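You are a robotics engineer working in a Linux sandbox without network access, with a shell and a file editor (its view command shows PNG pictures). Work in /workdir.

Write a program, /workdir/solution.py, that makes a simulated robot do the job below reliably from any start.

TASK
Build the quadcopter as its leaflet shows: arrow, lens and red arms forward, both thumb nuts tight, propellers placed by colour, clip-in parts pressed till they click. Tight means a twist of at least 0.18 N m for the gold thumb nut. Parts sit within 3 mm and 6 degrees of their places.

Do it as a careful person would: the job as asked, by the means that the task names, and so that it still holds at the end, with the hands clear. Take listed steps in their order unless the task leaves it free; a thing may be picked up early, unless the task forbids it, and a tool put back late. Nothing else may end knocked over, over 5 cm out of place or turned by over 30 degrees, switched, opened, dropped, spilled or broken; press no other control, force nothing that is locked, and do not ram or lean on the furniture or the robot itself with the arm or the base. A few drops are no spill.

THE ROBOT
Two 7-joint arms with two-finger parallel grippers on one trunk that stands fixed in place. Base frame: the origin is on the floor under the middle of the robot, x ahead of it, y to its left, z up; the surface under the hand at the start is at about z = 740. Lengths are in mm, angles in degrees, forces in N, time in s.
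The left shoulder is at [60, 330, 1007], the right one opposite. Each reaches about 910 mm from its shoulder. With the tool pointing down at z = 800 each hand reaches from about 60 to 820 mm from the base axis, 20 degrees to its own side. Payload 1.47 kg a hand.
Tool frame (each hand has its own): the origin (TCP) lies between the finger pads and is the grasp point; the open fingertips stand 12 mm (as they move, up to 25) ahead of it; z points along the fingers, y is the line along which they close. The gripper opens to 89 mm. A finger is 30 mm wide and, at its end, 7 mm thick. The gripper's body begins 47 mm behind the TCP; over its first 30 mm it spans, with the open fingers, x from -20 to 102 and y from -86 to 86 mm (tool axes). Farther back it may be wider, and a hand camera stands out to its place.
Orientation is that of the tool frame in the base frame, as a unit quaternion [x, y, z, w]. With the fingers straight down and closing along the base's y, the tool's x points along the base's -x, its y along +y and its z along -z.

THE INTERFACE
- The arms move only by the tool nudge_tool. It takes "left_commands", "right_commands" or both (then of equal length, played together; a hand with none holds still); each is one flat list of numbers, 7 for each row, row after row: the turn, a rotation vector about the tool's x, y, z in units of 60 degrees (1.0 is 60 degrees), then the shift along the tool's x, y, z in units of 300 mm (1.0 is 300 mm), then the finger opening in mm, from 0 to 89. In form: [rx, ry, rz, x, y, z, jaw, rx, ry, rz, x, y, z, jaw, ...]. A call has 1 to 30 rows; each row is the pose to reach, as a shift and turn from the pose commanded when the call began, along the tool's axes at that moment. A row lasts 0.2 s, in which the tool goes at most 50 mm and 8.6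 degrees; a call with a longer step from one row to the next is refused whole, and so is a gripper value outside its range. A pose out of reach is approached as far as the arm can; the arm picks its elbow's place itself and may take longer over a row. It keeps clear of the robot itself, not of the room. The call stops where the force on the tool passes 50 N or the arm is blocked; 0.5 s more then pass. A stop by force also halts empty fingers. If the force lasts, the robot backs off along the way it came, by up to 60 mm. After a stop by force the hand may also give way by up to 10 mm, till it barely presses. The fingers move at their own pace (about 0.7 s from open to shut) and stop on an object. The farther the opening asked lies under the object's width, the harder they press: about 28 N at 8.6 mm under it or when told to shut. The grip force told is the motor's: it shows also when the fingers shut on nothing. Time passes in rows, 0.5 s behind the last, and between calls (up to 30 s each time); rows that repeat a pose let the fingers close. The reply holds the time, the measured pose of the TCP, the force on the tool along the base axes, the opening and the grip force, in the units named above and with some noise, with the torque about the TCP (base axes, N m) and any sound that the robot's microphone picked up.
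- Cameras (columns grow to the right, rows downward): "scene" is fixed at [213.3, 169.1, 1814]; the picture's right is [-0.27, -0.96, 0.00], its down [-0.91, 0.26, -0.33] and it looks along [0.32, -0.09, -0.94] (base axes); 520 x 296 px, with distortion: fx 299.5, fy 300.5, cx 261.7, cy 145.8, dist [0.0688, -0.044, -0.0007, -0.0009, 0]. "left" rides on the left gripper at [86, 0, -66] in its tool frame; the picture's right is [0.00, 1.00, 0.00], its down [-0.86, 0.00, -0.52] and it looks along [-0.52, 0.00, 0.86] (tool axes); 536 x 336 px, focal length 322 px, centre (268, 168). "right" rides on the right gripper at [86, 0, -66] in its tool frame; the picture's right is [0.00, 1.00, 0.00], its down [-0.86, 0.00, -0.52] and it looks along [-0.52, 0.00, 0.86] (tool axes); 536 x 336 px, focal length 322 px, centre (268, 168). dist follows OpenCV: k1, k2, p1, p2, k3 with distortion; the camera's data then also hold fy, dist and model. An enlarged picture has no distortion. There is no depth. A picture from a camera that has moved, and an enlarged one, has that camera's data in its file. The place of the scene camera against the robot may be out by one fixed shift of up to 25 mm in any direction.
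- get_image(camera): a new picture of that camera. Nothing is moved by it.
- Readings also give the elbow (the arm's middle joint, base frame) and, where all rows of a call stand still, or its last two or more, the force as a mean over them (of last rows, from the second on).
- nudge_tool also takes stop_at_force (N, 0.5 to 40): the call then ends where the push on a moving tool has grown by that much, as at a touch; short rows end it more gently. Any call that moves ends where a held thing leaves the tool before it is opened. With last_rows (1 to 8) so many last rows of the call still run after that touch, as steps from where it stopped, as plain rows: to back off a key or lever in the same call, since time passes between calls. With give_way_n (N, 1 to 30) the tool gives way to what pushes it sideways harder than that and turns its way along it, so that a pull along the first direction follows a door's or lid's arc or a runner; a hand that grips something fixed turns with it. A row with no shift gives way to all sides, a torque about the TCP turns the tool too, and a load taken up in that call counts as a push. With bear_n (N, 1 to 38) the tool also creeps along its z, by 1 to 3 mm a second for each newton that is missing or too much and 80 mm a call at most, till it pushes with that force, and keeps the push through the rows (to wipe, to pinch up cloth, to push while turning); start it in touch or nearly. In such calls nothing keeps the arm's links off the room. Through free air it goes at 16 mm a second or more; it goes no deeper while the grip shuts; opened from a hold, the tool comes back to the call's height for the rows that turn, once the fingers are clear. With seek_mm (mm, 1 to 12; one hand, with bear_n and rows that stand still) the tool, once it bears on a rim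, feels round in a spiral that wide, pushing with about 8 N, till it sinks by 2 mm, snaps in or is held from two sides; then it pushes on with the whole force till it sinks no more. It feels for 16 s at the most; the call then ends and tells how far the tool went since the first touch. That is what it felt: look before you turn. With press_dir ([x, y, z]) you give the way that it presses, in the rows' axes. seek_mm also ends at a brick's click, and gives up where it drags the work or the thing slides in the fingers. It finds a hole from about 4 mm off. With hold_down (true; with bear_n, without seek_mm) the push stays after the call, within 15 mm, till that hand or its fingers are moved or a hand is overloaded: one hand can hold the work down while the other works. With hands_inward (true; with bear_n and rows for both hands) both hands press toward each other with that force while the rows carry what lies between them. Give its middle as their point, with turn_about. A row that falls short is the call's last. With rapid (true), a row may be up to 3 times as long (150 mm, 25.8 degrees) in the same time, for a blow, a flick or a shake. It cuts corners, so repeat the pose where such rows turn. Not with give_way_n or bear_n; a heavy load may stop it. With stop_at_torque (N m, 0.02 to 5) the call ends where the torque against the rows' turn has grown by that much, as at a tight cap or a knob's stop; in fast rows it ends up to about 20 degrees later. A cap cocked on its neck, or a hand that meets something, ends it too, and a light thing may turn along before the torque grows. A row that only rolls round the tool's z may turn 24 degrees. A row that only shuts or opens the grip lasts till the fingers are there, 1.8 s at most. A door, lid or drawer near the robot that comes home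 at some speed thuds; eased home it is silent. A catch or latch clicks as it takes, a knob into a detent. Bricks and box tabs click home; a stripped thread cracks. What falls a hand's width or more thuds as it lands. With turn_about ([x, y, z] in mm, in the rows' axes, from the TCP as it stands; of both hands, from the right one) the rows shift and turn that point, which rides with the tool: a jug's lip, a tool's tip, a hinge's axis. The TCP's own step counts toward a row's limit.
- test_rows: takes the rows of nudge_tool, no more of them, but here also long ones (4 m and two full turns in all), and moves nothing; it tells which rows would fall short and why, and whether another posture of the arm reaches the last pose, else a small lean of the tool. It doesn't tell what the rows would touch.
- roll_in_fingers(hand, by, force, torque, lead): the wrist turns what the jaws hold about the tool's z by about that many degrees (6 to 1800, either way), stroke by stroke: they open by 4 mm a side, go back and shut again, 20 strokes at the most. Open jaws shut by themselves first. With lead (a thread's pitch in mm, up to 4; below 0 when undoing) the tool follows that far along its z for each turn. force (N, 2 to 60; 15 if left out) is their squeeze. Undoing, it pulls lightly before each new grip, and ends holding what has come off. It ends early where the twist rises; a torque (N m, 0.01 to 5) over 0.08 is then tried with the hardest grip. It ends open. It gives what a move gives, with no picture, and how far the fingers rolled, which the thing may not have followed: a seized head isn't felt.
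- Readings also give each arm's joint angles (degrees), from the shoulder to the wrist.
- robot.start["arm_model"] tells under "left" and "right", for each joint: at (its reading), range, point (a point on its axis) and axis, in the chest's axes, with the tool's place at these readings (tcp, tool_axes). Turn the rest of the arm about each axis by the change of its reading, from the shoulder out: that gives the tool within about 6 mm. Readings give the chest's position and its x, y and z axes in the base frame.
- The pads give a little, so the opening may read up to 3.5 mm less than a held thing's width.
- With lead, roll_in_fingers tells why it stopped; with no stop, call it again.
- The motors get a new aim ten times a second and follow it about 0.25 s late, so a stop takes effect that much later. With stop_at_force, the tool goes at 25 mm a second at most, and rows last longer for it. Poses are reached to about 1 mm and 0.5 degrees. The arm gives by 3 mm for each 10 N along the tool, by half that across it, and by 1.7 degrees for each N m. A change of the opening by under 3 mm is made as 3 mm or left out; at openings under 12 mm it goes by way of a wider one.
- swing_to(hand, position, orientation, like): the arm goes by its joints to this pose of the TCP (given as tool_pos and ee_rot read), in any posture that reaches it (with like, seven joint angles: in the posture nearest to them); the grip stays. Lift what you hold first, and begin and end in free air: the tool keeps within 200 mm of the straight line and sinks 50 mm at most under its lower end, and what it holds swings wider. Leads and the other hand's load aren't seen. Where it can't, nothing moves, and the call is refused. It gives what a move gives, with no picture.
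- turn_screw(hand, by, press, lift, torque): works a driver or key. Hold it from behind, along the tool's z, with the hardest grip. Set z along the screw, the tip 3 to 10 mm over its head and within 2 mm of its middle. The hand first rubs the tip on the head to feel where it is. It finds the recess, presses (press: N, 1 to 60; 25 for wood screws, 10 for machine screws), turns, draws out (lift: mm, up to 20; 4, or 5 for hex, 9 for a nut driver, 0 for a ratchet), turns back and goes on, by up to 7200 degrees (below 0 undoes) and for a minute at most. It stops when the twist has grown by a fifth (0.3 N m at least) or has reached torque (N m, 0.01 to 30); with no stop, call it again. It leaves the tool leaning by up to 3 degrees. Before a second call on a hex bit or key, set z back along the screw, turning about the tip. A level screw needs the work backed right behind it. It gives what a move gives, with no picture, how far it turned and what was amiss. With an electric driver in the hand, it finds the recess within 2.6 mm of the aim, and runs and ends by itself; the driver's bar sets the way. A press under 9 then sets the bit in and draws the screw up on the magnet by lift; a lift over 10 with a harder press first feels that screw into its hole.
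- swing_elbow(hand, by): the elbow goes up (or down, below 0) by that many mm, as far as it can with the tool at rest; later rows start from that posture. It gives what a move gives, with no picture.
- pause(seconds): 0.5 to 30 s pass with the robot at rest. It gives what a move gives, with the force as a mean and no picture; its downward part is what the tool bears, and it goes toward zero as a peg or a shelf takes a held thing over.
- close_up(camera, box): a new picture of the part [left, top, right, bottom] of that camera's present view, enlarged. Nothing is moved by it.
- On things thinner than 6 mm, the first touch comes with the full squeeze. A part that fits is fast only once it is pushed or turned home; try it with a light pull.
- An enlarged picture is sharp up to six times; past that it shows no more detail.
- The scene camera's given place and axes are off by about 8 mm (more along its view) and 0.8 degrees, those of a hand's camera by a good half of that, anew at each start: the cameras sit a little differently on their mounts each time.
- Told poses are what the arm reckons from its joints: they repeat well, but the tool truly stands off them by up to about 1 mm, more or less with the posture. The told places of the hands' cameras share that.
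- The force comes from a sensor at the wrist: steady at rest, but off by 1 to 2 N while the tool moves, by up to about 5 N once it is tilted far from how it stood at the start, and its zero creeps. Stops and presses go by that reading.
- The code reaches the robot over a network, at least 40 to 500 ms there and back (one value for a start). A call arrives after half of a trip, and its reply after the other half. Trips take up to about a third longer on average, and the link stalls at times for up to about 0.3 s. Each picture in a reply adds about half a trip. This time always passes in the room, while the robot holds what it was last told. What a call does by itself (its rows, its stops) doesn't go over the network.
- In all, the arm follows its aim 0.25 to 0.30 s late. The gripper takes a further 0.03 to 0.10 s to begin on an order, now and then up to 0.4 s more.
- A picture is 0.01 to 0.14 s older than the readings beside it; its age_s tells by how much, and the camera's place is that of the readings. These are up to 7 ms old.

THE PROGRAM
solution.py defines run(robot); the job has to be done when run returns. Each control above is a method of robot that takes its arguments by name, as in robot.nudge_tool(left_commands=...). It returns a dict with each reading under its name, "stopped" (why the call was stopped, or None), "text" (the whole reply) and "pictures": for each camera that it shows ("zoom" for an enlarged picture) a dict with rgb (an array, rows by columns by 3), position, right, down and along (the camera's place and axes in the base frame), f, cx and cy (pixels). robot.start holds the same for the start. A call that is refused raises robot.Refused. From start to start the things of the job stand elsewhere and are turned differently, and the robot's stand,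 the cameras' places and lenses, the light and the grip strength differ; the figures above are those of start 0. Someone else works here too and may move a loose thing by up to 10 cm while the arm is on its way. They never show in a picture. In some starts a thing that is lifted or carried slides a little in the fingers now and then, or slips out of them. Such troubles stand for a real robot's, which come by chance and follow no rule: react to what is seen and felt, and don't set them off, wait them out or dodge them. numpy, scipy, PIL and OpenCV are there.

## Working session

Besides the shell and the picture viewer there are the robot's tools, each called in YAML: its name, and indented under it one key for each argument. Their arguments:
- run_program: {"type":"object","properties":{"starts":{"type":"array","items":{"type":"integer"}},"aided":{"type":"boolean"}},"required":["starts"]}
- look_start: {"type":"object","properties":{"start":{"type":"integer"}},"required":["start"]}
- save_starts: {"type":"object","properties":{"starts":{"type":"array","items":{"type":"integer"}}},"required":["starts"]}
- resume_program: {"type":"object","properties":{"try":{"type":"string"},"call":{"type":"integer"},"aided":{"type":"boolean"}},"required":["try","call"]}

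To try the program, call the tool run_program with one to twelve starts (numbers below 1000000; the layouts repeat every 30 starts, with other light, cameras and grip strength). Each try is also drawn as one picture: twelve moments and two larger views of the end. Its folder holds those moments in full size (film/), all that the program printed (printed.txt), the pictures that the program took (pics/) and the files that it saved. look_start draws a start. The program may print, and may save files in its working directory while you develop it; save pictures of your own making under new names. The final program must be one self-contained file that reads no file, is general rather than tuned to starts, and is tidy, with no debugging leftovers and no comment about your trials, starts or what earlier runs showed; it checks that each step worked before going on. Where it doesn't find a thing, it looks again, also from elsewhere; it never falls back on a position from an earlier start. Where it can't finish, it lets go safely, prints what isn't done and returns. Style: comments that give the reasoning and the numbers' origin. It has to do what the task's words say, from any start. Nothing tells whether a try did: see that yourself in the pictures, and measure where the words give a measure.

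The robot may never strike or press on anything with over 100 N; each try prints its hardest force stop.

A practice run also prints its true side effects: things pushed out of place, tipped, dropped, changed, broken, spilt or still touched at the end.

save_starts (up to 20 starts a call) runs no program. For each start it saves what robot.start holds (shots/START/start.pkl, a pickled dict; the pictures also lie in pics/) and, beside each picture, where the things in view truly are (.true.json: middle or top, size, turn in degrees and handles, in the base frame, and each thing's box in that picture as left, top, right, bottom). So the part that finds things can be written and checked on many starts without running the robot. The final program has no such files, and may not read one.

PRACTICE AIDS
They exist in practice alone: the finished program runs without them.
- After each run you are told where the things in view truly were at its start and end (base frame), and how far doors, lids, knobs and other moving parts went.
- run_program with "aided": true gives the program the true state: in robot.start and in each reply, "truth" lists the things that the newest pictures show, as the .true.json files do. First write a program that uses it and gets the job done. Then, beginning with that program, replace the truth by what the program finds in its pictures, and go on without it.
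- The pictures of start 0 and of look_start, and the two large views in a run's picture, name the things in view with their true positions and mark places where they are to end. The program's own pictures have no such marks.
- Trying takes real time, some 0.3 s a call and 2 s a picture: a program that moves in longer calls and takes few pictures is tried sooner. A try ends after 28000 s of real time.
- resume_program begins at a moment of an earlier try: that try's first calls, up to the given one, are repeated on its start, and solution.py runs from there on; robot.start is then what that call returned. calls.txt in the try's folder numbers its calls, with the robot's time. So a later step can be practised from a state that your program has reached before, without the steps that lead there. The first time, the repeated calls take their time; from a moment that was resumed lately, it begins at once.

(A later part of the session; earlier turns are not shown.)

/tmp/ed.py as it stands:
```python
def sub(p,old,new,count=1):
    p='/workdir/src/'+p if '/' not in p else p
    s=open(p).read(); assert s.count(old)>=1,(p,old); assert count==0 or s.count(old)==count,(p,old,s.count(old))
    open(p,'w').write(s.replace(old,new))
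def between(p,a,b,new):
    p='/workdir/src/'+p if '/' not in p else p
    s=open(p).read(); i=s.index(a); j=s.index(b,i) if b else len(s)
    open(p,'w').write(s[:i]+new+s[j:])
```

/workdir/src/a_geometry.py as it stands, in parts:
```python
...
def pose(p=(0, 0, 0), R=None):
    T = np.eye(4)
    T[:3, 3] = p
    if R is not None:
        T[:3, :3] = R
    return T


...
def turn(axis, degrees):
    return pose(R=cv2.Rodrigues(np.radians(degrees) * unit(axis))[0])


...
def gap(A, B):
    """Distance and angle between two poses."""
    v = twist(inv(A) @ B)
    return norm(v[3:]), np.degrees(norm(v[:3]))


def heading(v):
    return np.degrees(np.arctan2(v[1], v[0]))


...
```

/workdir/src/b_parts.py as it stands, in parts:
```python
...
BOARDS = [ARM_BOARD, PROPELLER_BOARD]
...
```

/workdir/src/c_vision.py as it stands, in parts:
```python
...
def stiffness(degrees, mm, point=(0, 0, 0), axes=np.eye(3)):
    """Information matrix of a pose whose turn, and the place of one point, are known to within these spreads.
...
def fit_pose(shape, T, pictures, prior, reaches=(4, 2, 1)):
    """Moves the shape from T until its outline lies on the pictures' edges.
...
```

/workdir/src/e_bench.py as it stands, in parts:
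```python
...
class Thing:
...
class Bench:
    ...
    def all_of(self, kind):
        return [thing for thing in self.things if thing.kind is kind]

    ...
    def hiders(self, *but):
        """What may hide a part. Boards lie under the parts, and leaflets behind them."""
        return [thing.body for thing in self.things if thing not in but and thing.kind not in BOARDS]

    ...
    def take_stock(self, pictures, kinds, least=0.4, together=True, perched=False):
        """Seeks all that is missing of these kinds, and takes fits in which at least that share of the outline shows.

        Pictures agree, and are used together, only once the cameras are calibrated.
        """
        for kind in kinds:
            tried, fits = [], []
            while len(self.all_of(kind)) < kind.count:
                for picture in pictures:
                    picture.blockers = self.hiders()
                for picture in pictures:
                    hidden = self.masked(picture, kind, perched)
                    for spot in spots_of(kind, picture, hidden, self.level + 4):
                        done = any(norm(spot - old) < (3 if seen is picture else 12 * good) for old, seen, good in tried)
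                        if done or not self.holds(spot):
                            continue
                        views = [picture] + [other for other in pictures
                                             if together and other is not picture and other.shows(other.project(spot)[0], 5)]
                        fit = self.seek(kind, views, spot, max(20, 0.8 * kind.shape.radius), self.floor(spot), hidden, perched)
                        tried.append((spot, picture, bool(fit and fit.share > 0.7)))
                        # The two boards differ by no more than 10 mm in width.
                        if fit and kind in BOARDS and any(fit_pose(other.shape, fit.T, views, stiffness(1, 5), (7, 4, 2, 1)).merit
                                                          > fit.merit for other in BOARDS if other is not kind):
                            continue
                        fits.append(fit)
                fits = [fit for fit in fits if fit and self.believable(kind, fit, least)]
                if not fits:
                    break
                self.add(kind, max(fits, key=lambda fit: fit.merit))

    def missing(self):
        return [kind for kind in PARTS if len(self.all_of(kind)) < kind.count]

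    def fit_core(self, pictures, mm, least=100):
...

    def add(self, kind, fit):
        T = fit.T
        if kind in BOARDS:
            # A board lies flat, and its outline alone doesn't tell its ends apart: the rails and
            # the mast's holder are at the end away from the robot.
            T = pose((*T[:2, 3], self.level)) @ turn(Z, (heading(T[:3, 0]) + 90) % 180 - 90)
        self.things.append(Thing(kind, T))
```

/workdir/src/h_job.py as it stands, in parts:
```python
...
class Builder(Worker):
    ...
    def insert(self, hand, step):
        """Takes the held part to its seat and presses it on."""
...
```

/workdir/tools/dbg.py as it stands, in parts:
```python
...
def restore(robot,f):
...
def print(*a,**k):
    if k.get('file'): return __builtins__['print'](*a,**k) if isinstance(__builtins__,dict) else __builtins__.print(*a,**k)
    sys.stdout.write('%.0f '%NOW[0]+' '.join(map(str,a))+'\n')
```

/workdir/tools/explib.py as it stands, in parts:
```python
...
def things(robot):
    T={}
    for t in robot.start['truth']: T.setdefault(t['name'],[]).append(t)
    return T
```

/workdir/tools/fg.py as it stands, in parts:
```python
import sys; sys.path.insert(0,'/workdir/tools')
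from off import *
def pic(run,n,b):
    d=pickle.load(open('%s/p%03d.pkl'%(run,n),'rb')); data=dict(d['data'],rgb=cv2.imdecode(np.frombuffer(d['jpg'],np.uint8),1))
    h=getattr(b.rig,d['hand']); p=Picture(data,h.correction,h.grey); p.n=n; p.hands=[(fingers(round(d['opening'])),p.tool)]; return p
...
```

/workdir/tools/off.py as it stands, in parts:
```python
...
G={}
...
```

View /workdir/view/m.png

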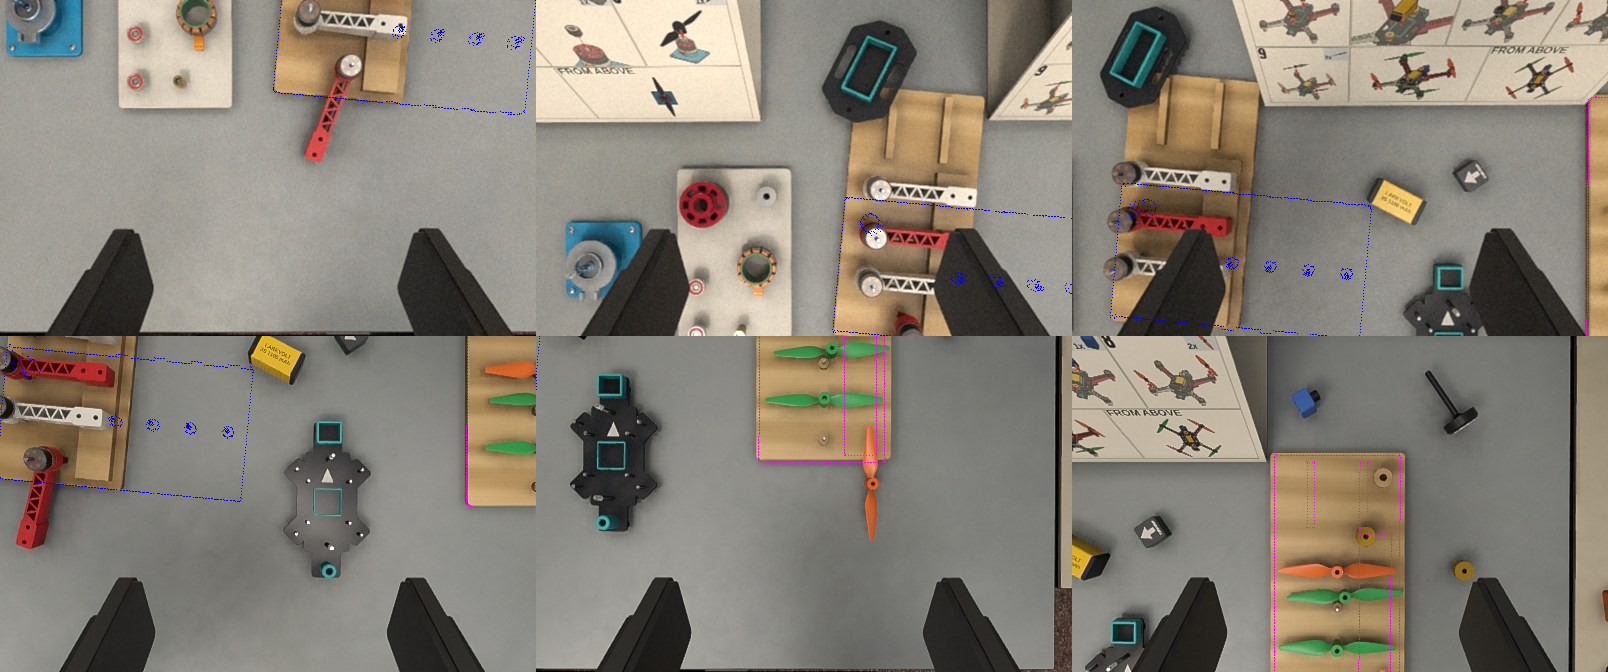

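```bash
cd /workdir; python3 - <<'E'
import sys,re; sys.path.insert(0,'/workdir/tools')
from ed import *
between('e_bench.py','                        # The two boards differ by','                fits = [fit for fit in fits','''                        fits.append(self.as_board(kind, fit.T, views) if fit and kind in BOARDS else fit)
''')
sub('e_bench.py','''    def missing(self):''','''    def as_board(self, kind, T, pictures):
        """The fit of a board near T; None if the other board fits better there.

        They differ by no more than 10 mm in width, which a board that is free to rise or tilt would make up for.
        """
        # The outline doesn't tell the ends apart: the rails and the mast's holder are at the end away from the robot.
        T = pose((*T[:2, 3], self.level)) @ turn(Z, (heading(T[:3, 0]) + 90) % 180 - 90)
        fits = {board: fit_pose(board.shape, T, pictures, stiffness((0.05, 0.05, 3), (8, 8, 0.2)), (12, 7, 4, 2, 1))
                for board in BOARDS}
        return fits[kind] if fits[kind].merit >= max(fit.merit for fit in fits.values()) else None

    def missing(self):''')
between('e_bench.py','\n    def add(self, kind, fit):',None,'')
sub('e_bench.py','''                self.add(kind, max(fits, key=lambda fit: fit.merit))
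''','''                self.add(kind, max(fits, key=lambda fit: fit.merit))

    def add(self, kind, fit):
        self.things.append(Thing(kind, fit.T))
''')
E
tail -22 src/e_bench.py | head -5; cat > /tmp/t9.py <<'E'
import sys; sys.path.insert(0,'/workdir/tools')
from off import *
from fg import pic
import multiprocessing as mp,time
G['log']=lambda *a:None
def one(f):
    run=os.path.dirname(f)
    if not os.path.exists(run+'/p006.pkl'): return ''
    try: b=restore(None,f)
    except Exception as e: return ''
    P=[pic(run,n,b) for n in range(1,7)]; B=b.bench
    old={t.kind:t.T for t in B.things if t.kind in BOARDS}; B.things=[B.hub]; B.foreign=np.zeros((1,2)); t0=time.time()
    B.take_stock(P,BOARDS); s=run.split('/')[-1]+' %.0fs'%(time.time()-t0); bad=False
    for k in BOARDS:
        if not B.all_of(k): s+=' MISSING'; bad=True; continue
        t=B.all_of(k)[0]; o=[x for x in BOARDS if x is not k][0]
        for p in P: p.blockers=B.hiders()
        r=fit_pose(o.shape,t.T,P,stiffness((0.05,0.05,3),(8,8,.2)),(12,7,4,2,1)); me=fit_pose(k.shape,t.T,P,stiffness((0.05,0.05,3),(8,8,.2)),(12,7,4,2,1))
        d=gap(old[k],t.T) if k in old else (99,99)
        s+=' | %s %.2f/%.0f all %.2f other %.2f d%.1f %.1f'%(t.T[:3,3].round(),t.fit.share,t.fit.matched,me.share,r.share,*d)
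    return s
if __name__=='__main__':
    with mp.Pool(2) as Q:
        for r in Q.map(one,sorted(glob.glob('/workdir/runs/*/s_hub_*.pkl')),1):
            if r: print(r)
E
python3 /tmp/t9.py > /tmp/t9.out; wc -l /tmp/t9.out; sed 's/  */ /g' /tmp/t9.out | cut -c1-150
```

```text
                picture.blockers = self.hiders(thing)
            if views and fit_pose(thing.kind.shape, thing.T, views, stiffness(3, 2), (3, 2, 1)).share < 0.45:
                self.things.remove(thing)

    def mere_edge(self, kind, fit):
84 /tmp/t9.out
017_start60 4s | [592. 425. 739.] 0.90/815 all 0.90 other 0.60 d0.4 0.0 | [ 654. -268. 739.] 0.84/1654 all 0.85 other 0.56 d0.2 0.1
017_start62 3s | [675. 269. 740.] 0.78/1720 all 0.78 other 0.54 d0.2 0.1 | [ 656. -355. 740.] 0.86/1591 all 0.86 other 0.66 d0.3 0.1
017_start67 3s | [705. 339. 739.] 0.82/1671 all 0.82 other 0.61 d0.5 0.0 | [ 647. -275. 739.] 0.89/1763 all 0.90 other 0.62 d0.4 0.1
017_start69 4s | [646. 429. 739.] 0.87/1044 all 0.77 other 0.52 d1.0 0.1 | [ 645. -175. 740.] 0.86/2164 all 0.83 other 0.41 d1.0 0.1
018_start101 3s | [594. 246. 739.] 0.74/1281 all 0.67 other 0.25 d0.8 0.1 | [ 647. -376. 740.] 0.95/1357 all 0.93 other 0.69 d0.5 0.0
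018_start102 4s | [701. 405. 739.] 0.89/1703 all 0.88 other 0.65 d0.3 0.0 | [ 600. -264. 739.] 0.88/1731 all 0.87 other 0.58 d0.5 0.0
018_start106 3s | [569. 246. 740.] 0.66/1249 all 0.67 other 0.46 d0.4 0.0 | [ 647. -324. 739.] 0.88/1637 all 0.88 other 0.70 d0.5 0.1
018_start115 3s | [673. 243. 739.] 0.62/1273 all 0.64 other 0.45 d0.3 0.1 | [ 647. -377. 739.] 0.98/1400 all 0.98 other 0.74 d0.2 0.0
018_start90 3s | [592. 424. 740.] 0.90/770 all 0.89 other 0.59 d0.6 0.1 | [ 653. -269. 740.] 0.86/1428 all 0.86 other 0.41 d0.3 0.0
018_start92 4s | [677. 269. 740.] 0.76/1671 all 0.75 other 0.48 d0.8 0.1 | [ 657. -354. 739.] 0.79/1423 all 0.79 other 0.59 d0.5 0.1
018_start93 3s | [707. 401. 739.] 0.83/1560 all 0.83 other 0.63 d0.3 0.0 | [ 646. -224. 740.] 0.83/1796 all 0.86 other 0.48 d0.6 0.1
018_start97 3s | [705. 338. 739.] 0.85/1656 all 0.86 other 0.62 d0.6 0.0 | [ 648. -275. 739.] 0.89/1467 all 0.89 other 0.66 d0.5 0.1
020_start102 5s | [701. 405. 739.] 0.89/1711 all 0.89 other 0.66 d0.4 0.1 | [ 600. -264. 739.] 0.86/1684 all 0.86 other 0.58 d0.5 0.1
020_start106 3s | [569. 247. 740.] 0.71/1332 all 0.72 other 0.49 d0.5 0.0 | [ 647. -324. 739.] 0.90/1666 all 0.90 other 0.68 d0.3 0.0
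020_start125 4s | [692. 421. 740.] 0.90/1545 all 0.90 other 0.67 d0.4 0.1 | [ 662. -261. 740.] 0.91/1740 all 0.91 other 0.57 d0.2 0.0
020_start138 3s | [699. 294. 739.] 0.77/1532 all 0.77 other 0.54 d0.3 0.1 | [ 647. -325. 739.] 0.94/1601 all 0.94 other 0.74 d0.2 0.0
021_start121 3s | [572. 187. 739.] 0.63/1492 all 0.63 other 0.51 d0.2 0.3 | [ 647. -377. 739.] 0.96/1154 all 0.93 other 0.66 d0.5 0.0
021_start124 3s | [608. 311. 738.] 0.93/1474 all 0.93 other 0.65 d0.3 0.0 | [ 685. -362. 739.] 0.83/1700 all 0.83 other 0.69 d1.0 0.1
021_start126 4s | [555. 197. 739.] 0.65/1507 all 0.65 other 0.47 d1.2 0.1 | [ 646. -325. 740.] 0.85/1468 all 0.85 other 0.69 d0.3 0.1
021_start128 3s | [649. 279. 739.] 0.73/1484 all 0.73 other 0.47 d0.4 0.1 | [ 652. -337. 740.] 0.94/1324 all 0.93 other 0.65 d0.9 0.1
021_start130 4s | [647. 378. 739.] 0.87/1488 all 0.88 other 0.66 d0.3 0.1 | [ 648. -224. 740.] 0.86/1594 all 0.90 other 0.55 d0.7 0.1
021_start133 4s | [657. 387. 739.] 0.86/1473 all 0.86 other 0.69 d0.5 0.1 | [ 645. -227. 739.] 0.89/1681 all 0.90 other 0.45 d0.7 0.3
021_start134 4s | [707. 403. 740.] 0.81/1573 all 0.82 other 0.61 d0.6 0.2 | [ 658. -198. 740.] 0.75/1743 all 0.78 other 0.44 d1.8 0.1
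021_start135 5s | [716. 410. 740.] 0.86/1466 all 0.86 other 0.66 d0.5 0.1 | [ 624. -126. 740.] 0.88/1924 all 0.87 other 0.39 d0.5 0.1
021_start137 3s | [605. 443. 740.] 0.84/758 all 0.85 other 0.61 d0.8 0.1 | [ 646. -174. 739.] 0.81/1916 all 0.83 other 0.37 d2.1 0.2
021_start139 3s | [594. 303. 739.] 0.78/1319 all 0.78 other 0.50 d0.2 0.0 | [ 611. -363. 740.] 1.00/1539 all 1.00 other 0.77 d0.1 0.0
021_start140 4s | [668. 300. 739.] 0.76/1580 all 0.77 other 0.54 d0.3 0.1 | [ 629. -366. 739.] 0.96/1738 all 0.96 other 0.74 d0.4 0.0
021_start141 3s | [759. 317. 738.] 0.89/1718 all 0.89 other 0.66 d0.7 0.0 | [ 697. -325. 739.] 0.85/1781 all 0.85 other 0.67 d0.4 0.1
022_start142 4s | [728. 407. 740.] 0.89/1656 all 0.90 other 0.67 d0.2 0.1 | [ 697. -226. 740.] 0.79/1634 all 0.79 other 0.39 d1.0 0.1
022_start143 4s | [688. 395. 739.] 0.87/1653 all 0.88 other 0.64 d0.4 0.2 | [ 649. -224. 740.] 0.94/2007 all 0.95 other 0.53 d0.7 0.1
022_start144 3s | [621. 335. 740.] 0.92/1595 all 0.92 other 0.67 d0.2 0.0 | [ 669. -309. 740.] 0.99/1799 all 0.99 other 0.77 d0.3 0.0
022_start146 5s | [598. 338. 739.] 0.87/1158 all 0.87 other 0.62 d0.3 0.0 | [ 648. -227. 739.] 0.91/1375 all 0.80 other 0.41 d1.0 0.1
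022_start147 4s | [639. 270. 739.] 0.87/1599 all 0.87 other 0.64 d0.3 0.1 | [ 648. -290. 739.] 0.87/1583 all 0.88 other 0.67 d0.2 0.1
022_start148 3s | [693. 266. 740.] 0.76/1706 all 0.78 other 0.47 d0.3 0.1 | [ 646. -375. 740.] 0.93/1310 all 0.94 other 0.74 d0.4 0.0
022_start149 3s | [675. 288. 739.] 0.77/1476 all 0.77 other 0.55 d0.4 0.0 | [ 647. -324. 739.] 0.94/1331 all 0.92 other 0.67 d0.5 0.0
026_start155 3s | [694. 421. 739.] 0.85/1502 all 0.85 other 0.62 d1.1 0.1 | [ 664. -262. 739.] 0.99/1838 all 0.98 other 0.42 d0.4 0.0
026_start157 4s | [704. 340. 740.] 0.83/1591 all 0.83 other 0.60 d1.1 0.0 | [ 646. -274. 739.] 0.84/1644 all 0.84 other 0.62 d0.5 0.1
026_start164 4s | [708. 403. 739.] 0.83/1319 all 0.74 other 0.59 d0.6 0.0 | [ 657. -198. 741.] 0.72/1702 all 0.79 other 0.49 d1.2 0.1
026_start166 3s | [570. 245. 740.] 0.65/1211 all 0.65 other 0.48 d0.5 0.0 | [ 647. -326. 740.] 0.95/1669 all 0.94 other 0.72 d0.2 0.0
026_start168 3s | [699. 291. 739.] 0.75/1518 all 0.75 other 0.41 d0.3 0.2 | [ 646. -325. 739.] 0.88/1370 all 0.80 other 0.58 d0.7 0.0
026_start175 3s | [674. 247. 739.] 0.66/1386 all 0.66 other 0.39 d1.5 0.0 | [ 647. -374. 739.] 0.97/1313 all 0.95 other 0.71 d0.9 0.3
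026_start178 3s | [693. 267. 740.] 0.76/1789 all 0.77 other 0.57 d0.5 0.1 | [ 647. -374. 739.] 0.99/1383 all 0.98 other 0.74 d0.4 0.0
026_start179 3s | [678. 285. 739.] 0.80/1511 all 0.80 other 0.57 d0.2 0.1 | [ 649. -328. 739.] 0.90/1562 all 0.91 other 0.67 d0.5 0.1
028_start181 3s | [574. 190. 739.] 0.63/1139 all 0.62 other 0.50 d2.0 0.1 | [ 648. -376. 740.] 0.95/1153 all 0.83 other 0.67 d1.2 0.2
028_start181 3s | [574. 190. 739.] 0.63/1139 all 0.62 other 0.50 d2.0 0.1 | [ 648. -376. 740.] 0.95/1153 all 0.83 other 0.67 d1.2 0.2
028_start184 3s | [608. 313. 738.] 0.80/1376 all 0.80 other 0.59 d0.4 0.2 | [ 687. -359. 738.] 0.90/1319 all 0.72 other 0.46 d0.3 0.0
028_start186 4s | [554. 198. 739.] 0.63/1420 all 0.64 other 0.39 d0.2 0.1 | [ 647. -325. 739.] 0.96/1380 all 0.95 other 0.71 d0.7 0.2
028_start188 3s | [645. 280. 739.] 0.76/1641 all 0.76 other 0.53 d0.1 0.0 | [ 650. -337. 739.] 0.93/1643 all 0.93 other 0.70 d0.2 0.0
030_start190 4s | [647. 380. 740.] 0.90/1560 all 0.91 other 0.68 d0.1 0.1 | [ 647. -223. 740.] 0.81/1681 all 0.82 other 0.44 d1.1 0.1
030_start193 3s | [656. 388. 740.] 0.87/1480 all 0.87 other 0.68 d0.5 0.1 | [ 645. -225. 740.] 0.94/1917 all 0.94 other 0.56 d0.2 0.1
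030_start195 5s | [717. 412. 740.] 0.82/1396 all 0.81 other 0.62 d0.9 0.1 | [ 626. -126. 740.] 0.83/1895 all 0.86 other 0.57 d0.6 0.1
030_start195 5s | [717. 412. 740.] 0.82/1396 all 0.81 other 0.62 d0.9 0.1 | [ 626. -126. 740.] 0.83/1895 all 0.86 other 0.57 d0.6 0.1
030_start197 4s | [605. 443. 740.] 0.83/931 all 0.85 other 0.60 d0.5 0.1 | [ 646. -174. 741.] 0.87/2081 all 0.88 other 0.26 d0.8 0.1
030_start199 3s | [593. 302. 739.] 0.76/948 all 0.73 other 0.51 d0.4 0.2 | [ 609. -365. 740.] 0.99/1545 all 0.96 other 0.73 d0.3 0.0
030_start200 4s | [666. 300. 739.] 0.74/1465 all 0.74 other 0.53 d0.3 0.0 | [ 628. -366. 739.] 0.96/1464 all 0.96 other 0.75 d0.6 0.0
030_start201 4s | [757. 317. 739.] 0.85/1778 all 0.85 other 0.65 d0.0 0.1 | [ 697. -324. 739.] 0.87/1761 all 0.83 other 0.67 d0.9 0.1
030_start202 4s | [724. 407. 740.] 0.89/1671 all 0.89 other 0.66 d0.2 0.0 | [ 695. -224. 741.] 0.85/1841 all 0.84 other 0.59 d0.9 0.1
031_start182 4s | [676. 270. 740.] 0.70/1543 all 0.70 other 0.45 d0.3 0.1 | [ 658. -355. 740.] 0.81/1486 all 0.81 other 0.56 d0.3 0.1
031_start203 5s | [686. 396. 739.] 0.85/1707 all 0.86 other 0.67 d0.7 0.0 | [ 647. -223. 739.] 0.90/1934 all 0.90 other 0.44 d0.3 0.1
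031_start206 5s | [597. 340. 739.] 0.88/1189 all 0.84 other 0.58 d0.1 0.0 | [ 649. -225. 739.] 0.82/1618 all 0.83 other 0.37 d0.2 0.1
031_start207 4s | [639. 271. 739.] 0.85/1674 all 0.85 other 0.64 d0.2 0.1 | [ 649. -287. 739.] 0.87/1594 all 0.87 other 0.64 d0.6 0.1
032_start208 3s | [694. 266. 740.] 0.78/1258 all 0.68 other 0.42 d0.9 0.3 | [ 646. -372. 741.] 0.99/1486 all 0.81 other 0.57 d0.3 0.1
032_start209 4s | [676. 287. 740.] 0.80/1514 all 0.81 other 0.55 d0.2 0.1 | [ 646. -325. 740.] 0.92/1607 all 0.92 other 0.63 d1.4 0.1
032_start211 3s | [573. 188. 739.] 0.65/1587 all 0.66 other 0.48 d1.9 0.3 | [ 647. -375. 739.] 0.97/1170 all 0.94 other 0.69 d0.3 0.0
032_start212 4s | [677. 269. 739.] 0.70/1553 all 0.70 other 0.46 d625.6 0.2 | [ 657. -355. 739.] 0.86/1544 all 0.86 other 0.65 d99.0 99.0
032_start213 3s | [709. 402. 739.] 0.81/1554 all 0.81 other 0.63 d0.8 0.1 | [ 649. -225. 740.] 0.80/1571 all 0.80 other 0.27 d0.8 0.1
032_start213 4s | [709. 402. 739.] 0.81/1554 all 0.81 other 0.63 d0.8 0.1 | [ 649. -225. 740.] 0.80/1571 all 0.80 other 0.27 d0.8 0.1
032_start213 3s | [709. 402. 739.] 0.81/1554 all 0.81 other 0.63 d0.8 0.1 | [ 649. -225. 740.] 0.80/1571 all 0.80 other 0.27 d0.8 0.1
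032_start214 3s | [607. 313. 740.] 0.77/1410 all 0.82 other 0.60 d0.4 0.1 | [ 686. -359. 739.] 0.86/1262 all 0.81 other 0.60 d0.7 0.0
032_start215 4s | [694. 424. 740.] 0.86/1440 all 0.87 other 0.66 d0.6 0.1 | [ 665. -260. 739.] 0.85/1647 all 0.85 other 0.40 d0.3 0.1
032_start216 4s | [557. 199. 740.] 0.61/1463 all 0.62 other 0.42 d0.6 0.3 | [ 650. -324. 739.] 0.97/1716 all 0.97 other 0.73 d0.4 0.1
035_start211 3s | [573. 187. 739.] 0.64/1540 all 0.64 other 0.49 d0.4 0.0 | [ 647. -375. 739.] 0.97/1176 all 0.94 other 0.69 d0.1 0.0
035_start213 3s | [709. 402. 740.] 0.82/1569 all 0.82 other 0.62 d0.8 0.0 | [ 648. -225. 740.] 0.79/1604 all 0.79 other 0.25 d0.3 0.0
035_start215 4s | [694. 423. 740.] 0.90/1512 all 0.90 other 0.68 d0.5 0.1 | [ 665. -260. 739.] 0.88/1708 all 0.89 other 0.40 d0.4 0.0
035_start216 4s | [556. 199. 739.] 0.66/1249 all 0.58 other 0.43 d0.3 0.2 | [ 649. -325. 739.] 0.96/1696 all 0.96 other 0.73 d0.3 0.0
036_start217 3s | [705. 339. 739.] 0.75/1481 all 0.76 other 0.58 d0.3 0.0 | [ 645. -274. 740.] 0.81/1193 all 0.81 other 0.52 d0.2 0.1
036_start218 3s | [649. 279. 739.] 0.68/1396 all 0.69 other 0.36 d0.5 0.0 | [ 654. -337. 739.] 0.95/1331 all 0.95 other 0.70 d0.4 0.0
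036_start219 4s | [649. 431. 739.] 0.87/1022 all 0.89 other 0.62 d0.7 0.1 | [ 649. -174. 740.] 0.81/1882 all 0.81 other 0.19 d0.8 0.2
036_start219 4s | [649. 431. 739.] 0.87/1022 all 0.89 other 0.62 d0.7 0.1 | [ 649. -174. 740.] 0.81/1882 all 0.81 other 0.19 d0.8 0.2
036_start220 3s | [648. 378. 740.] 0.89/1558 all 0.90 other 0.70 d1.0 0.1 | [ 646. -226. 741.] 0.80/1706 all 0.81 other 0.44 d1.1 0.0
036_start221 3s | [594. 247. 739.] 0.70/1416 all 0.70 other 0.45 d0.1 0.1 | [ 646. -375. 739.] 0.94/1339 all 0.92 other 0.69 d0.3 0.0
036_start222 4s | [701. 405. 739.] 0.90/1709 all 0.90 other 0.67 d0.2 0.0 | [ 600. -264. 739.] 0.93/1640 all 0.93 other 0.63 d0.1 0.0
036_start224 4s | [708. 403. 739.] 0.88/1394 all 0.85 other 0.64 d0.1 0.0 | [ 659. -198. 740.] 0.88/2060 all 0.92 other 0.30 d0.3 0.1
036_start235 3s | [673. 246. 739.] 0.72/1672 all 0.74 other 0.51 d620.2 5.2 | [ 646. -374. 739.] 0.97/1464 all 0.97 other 0.74 d550.5 84.5
```

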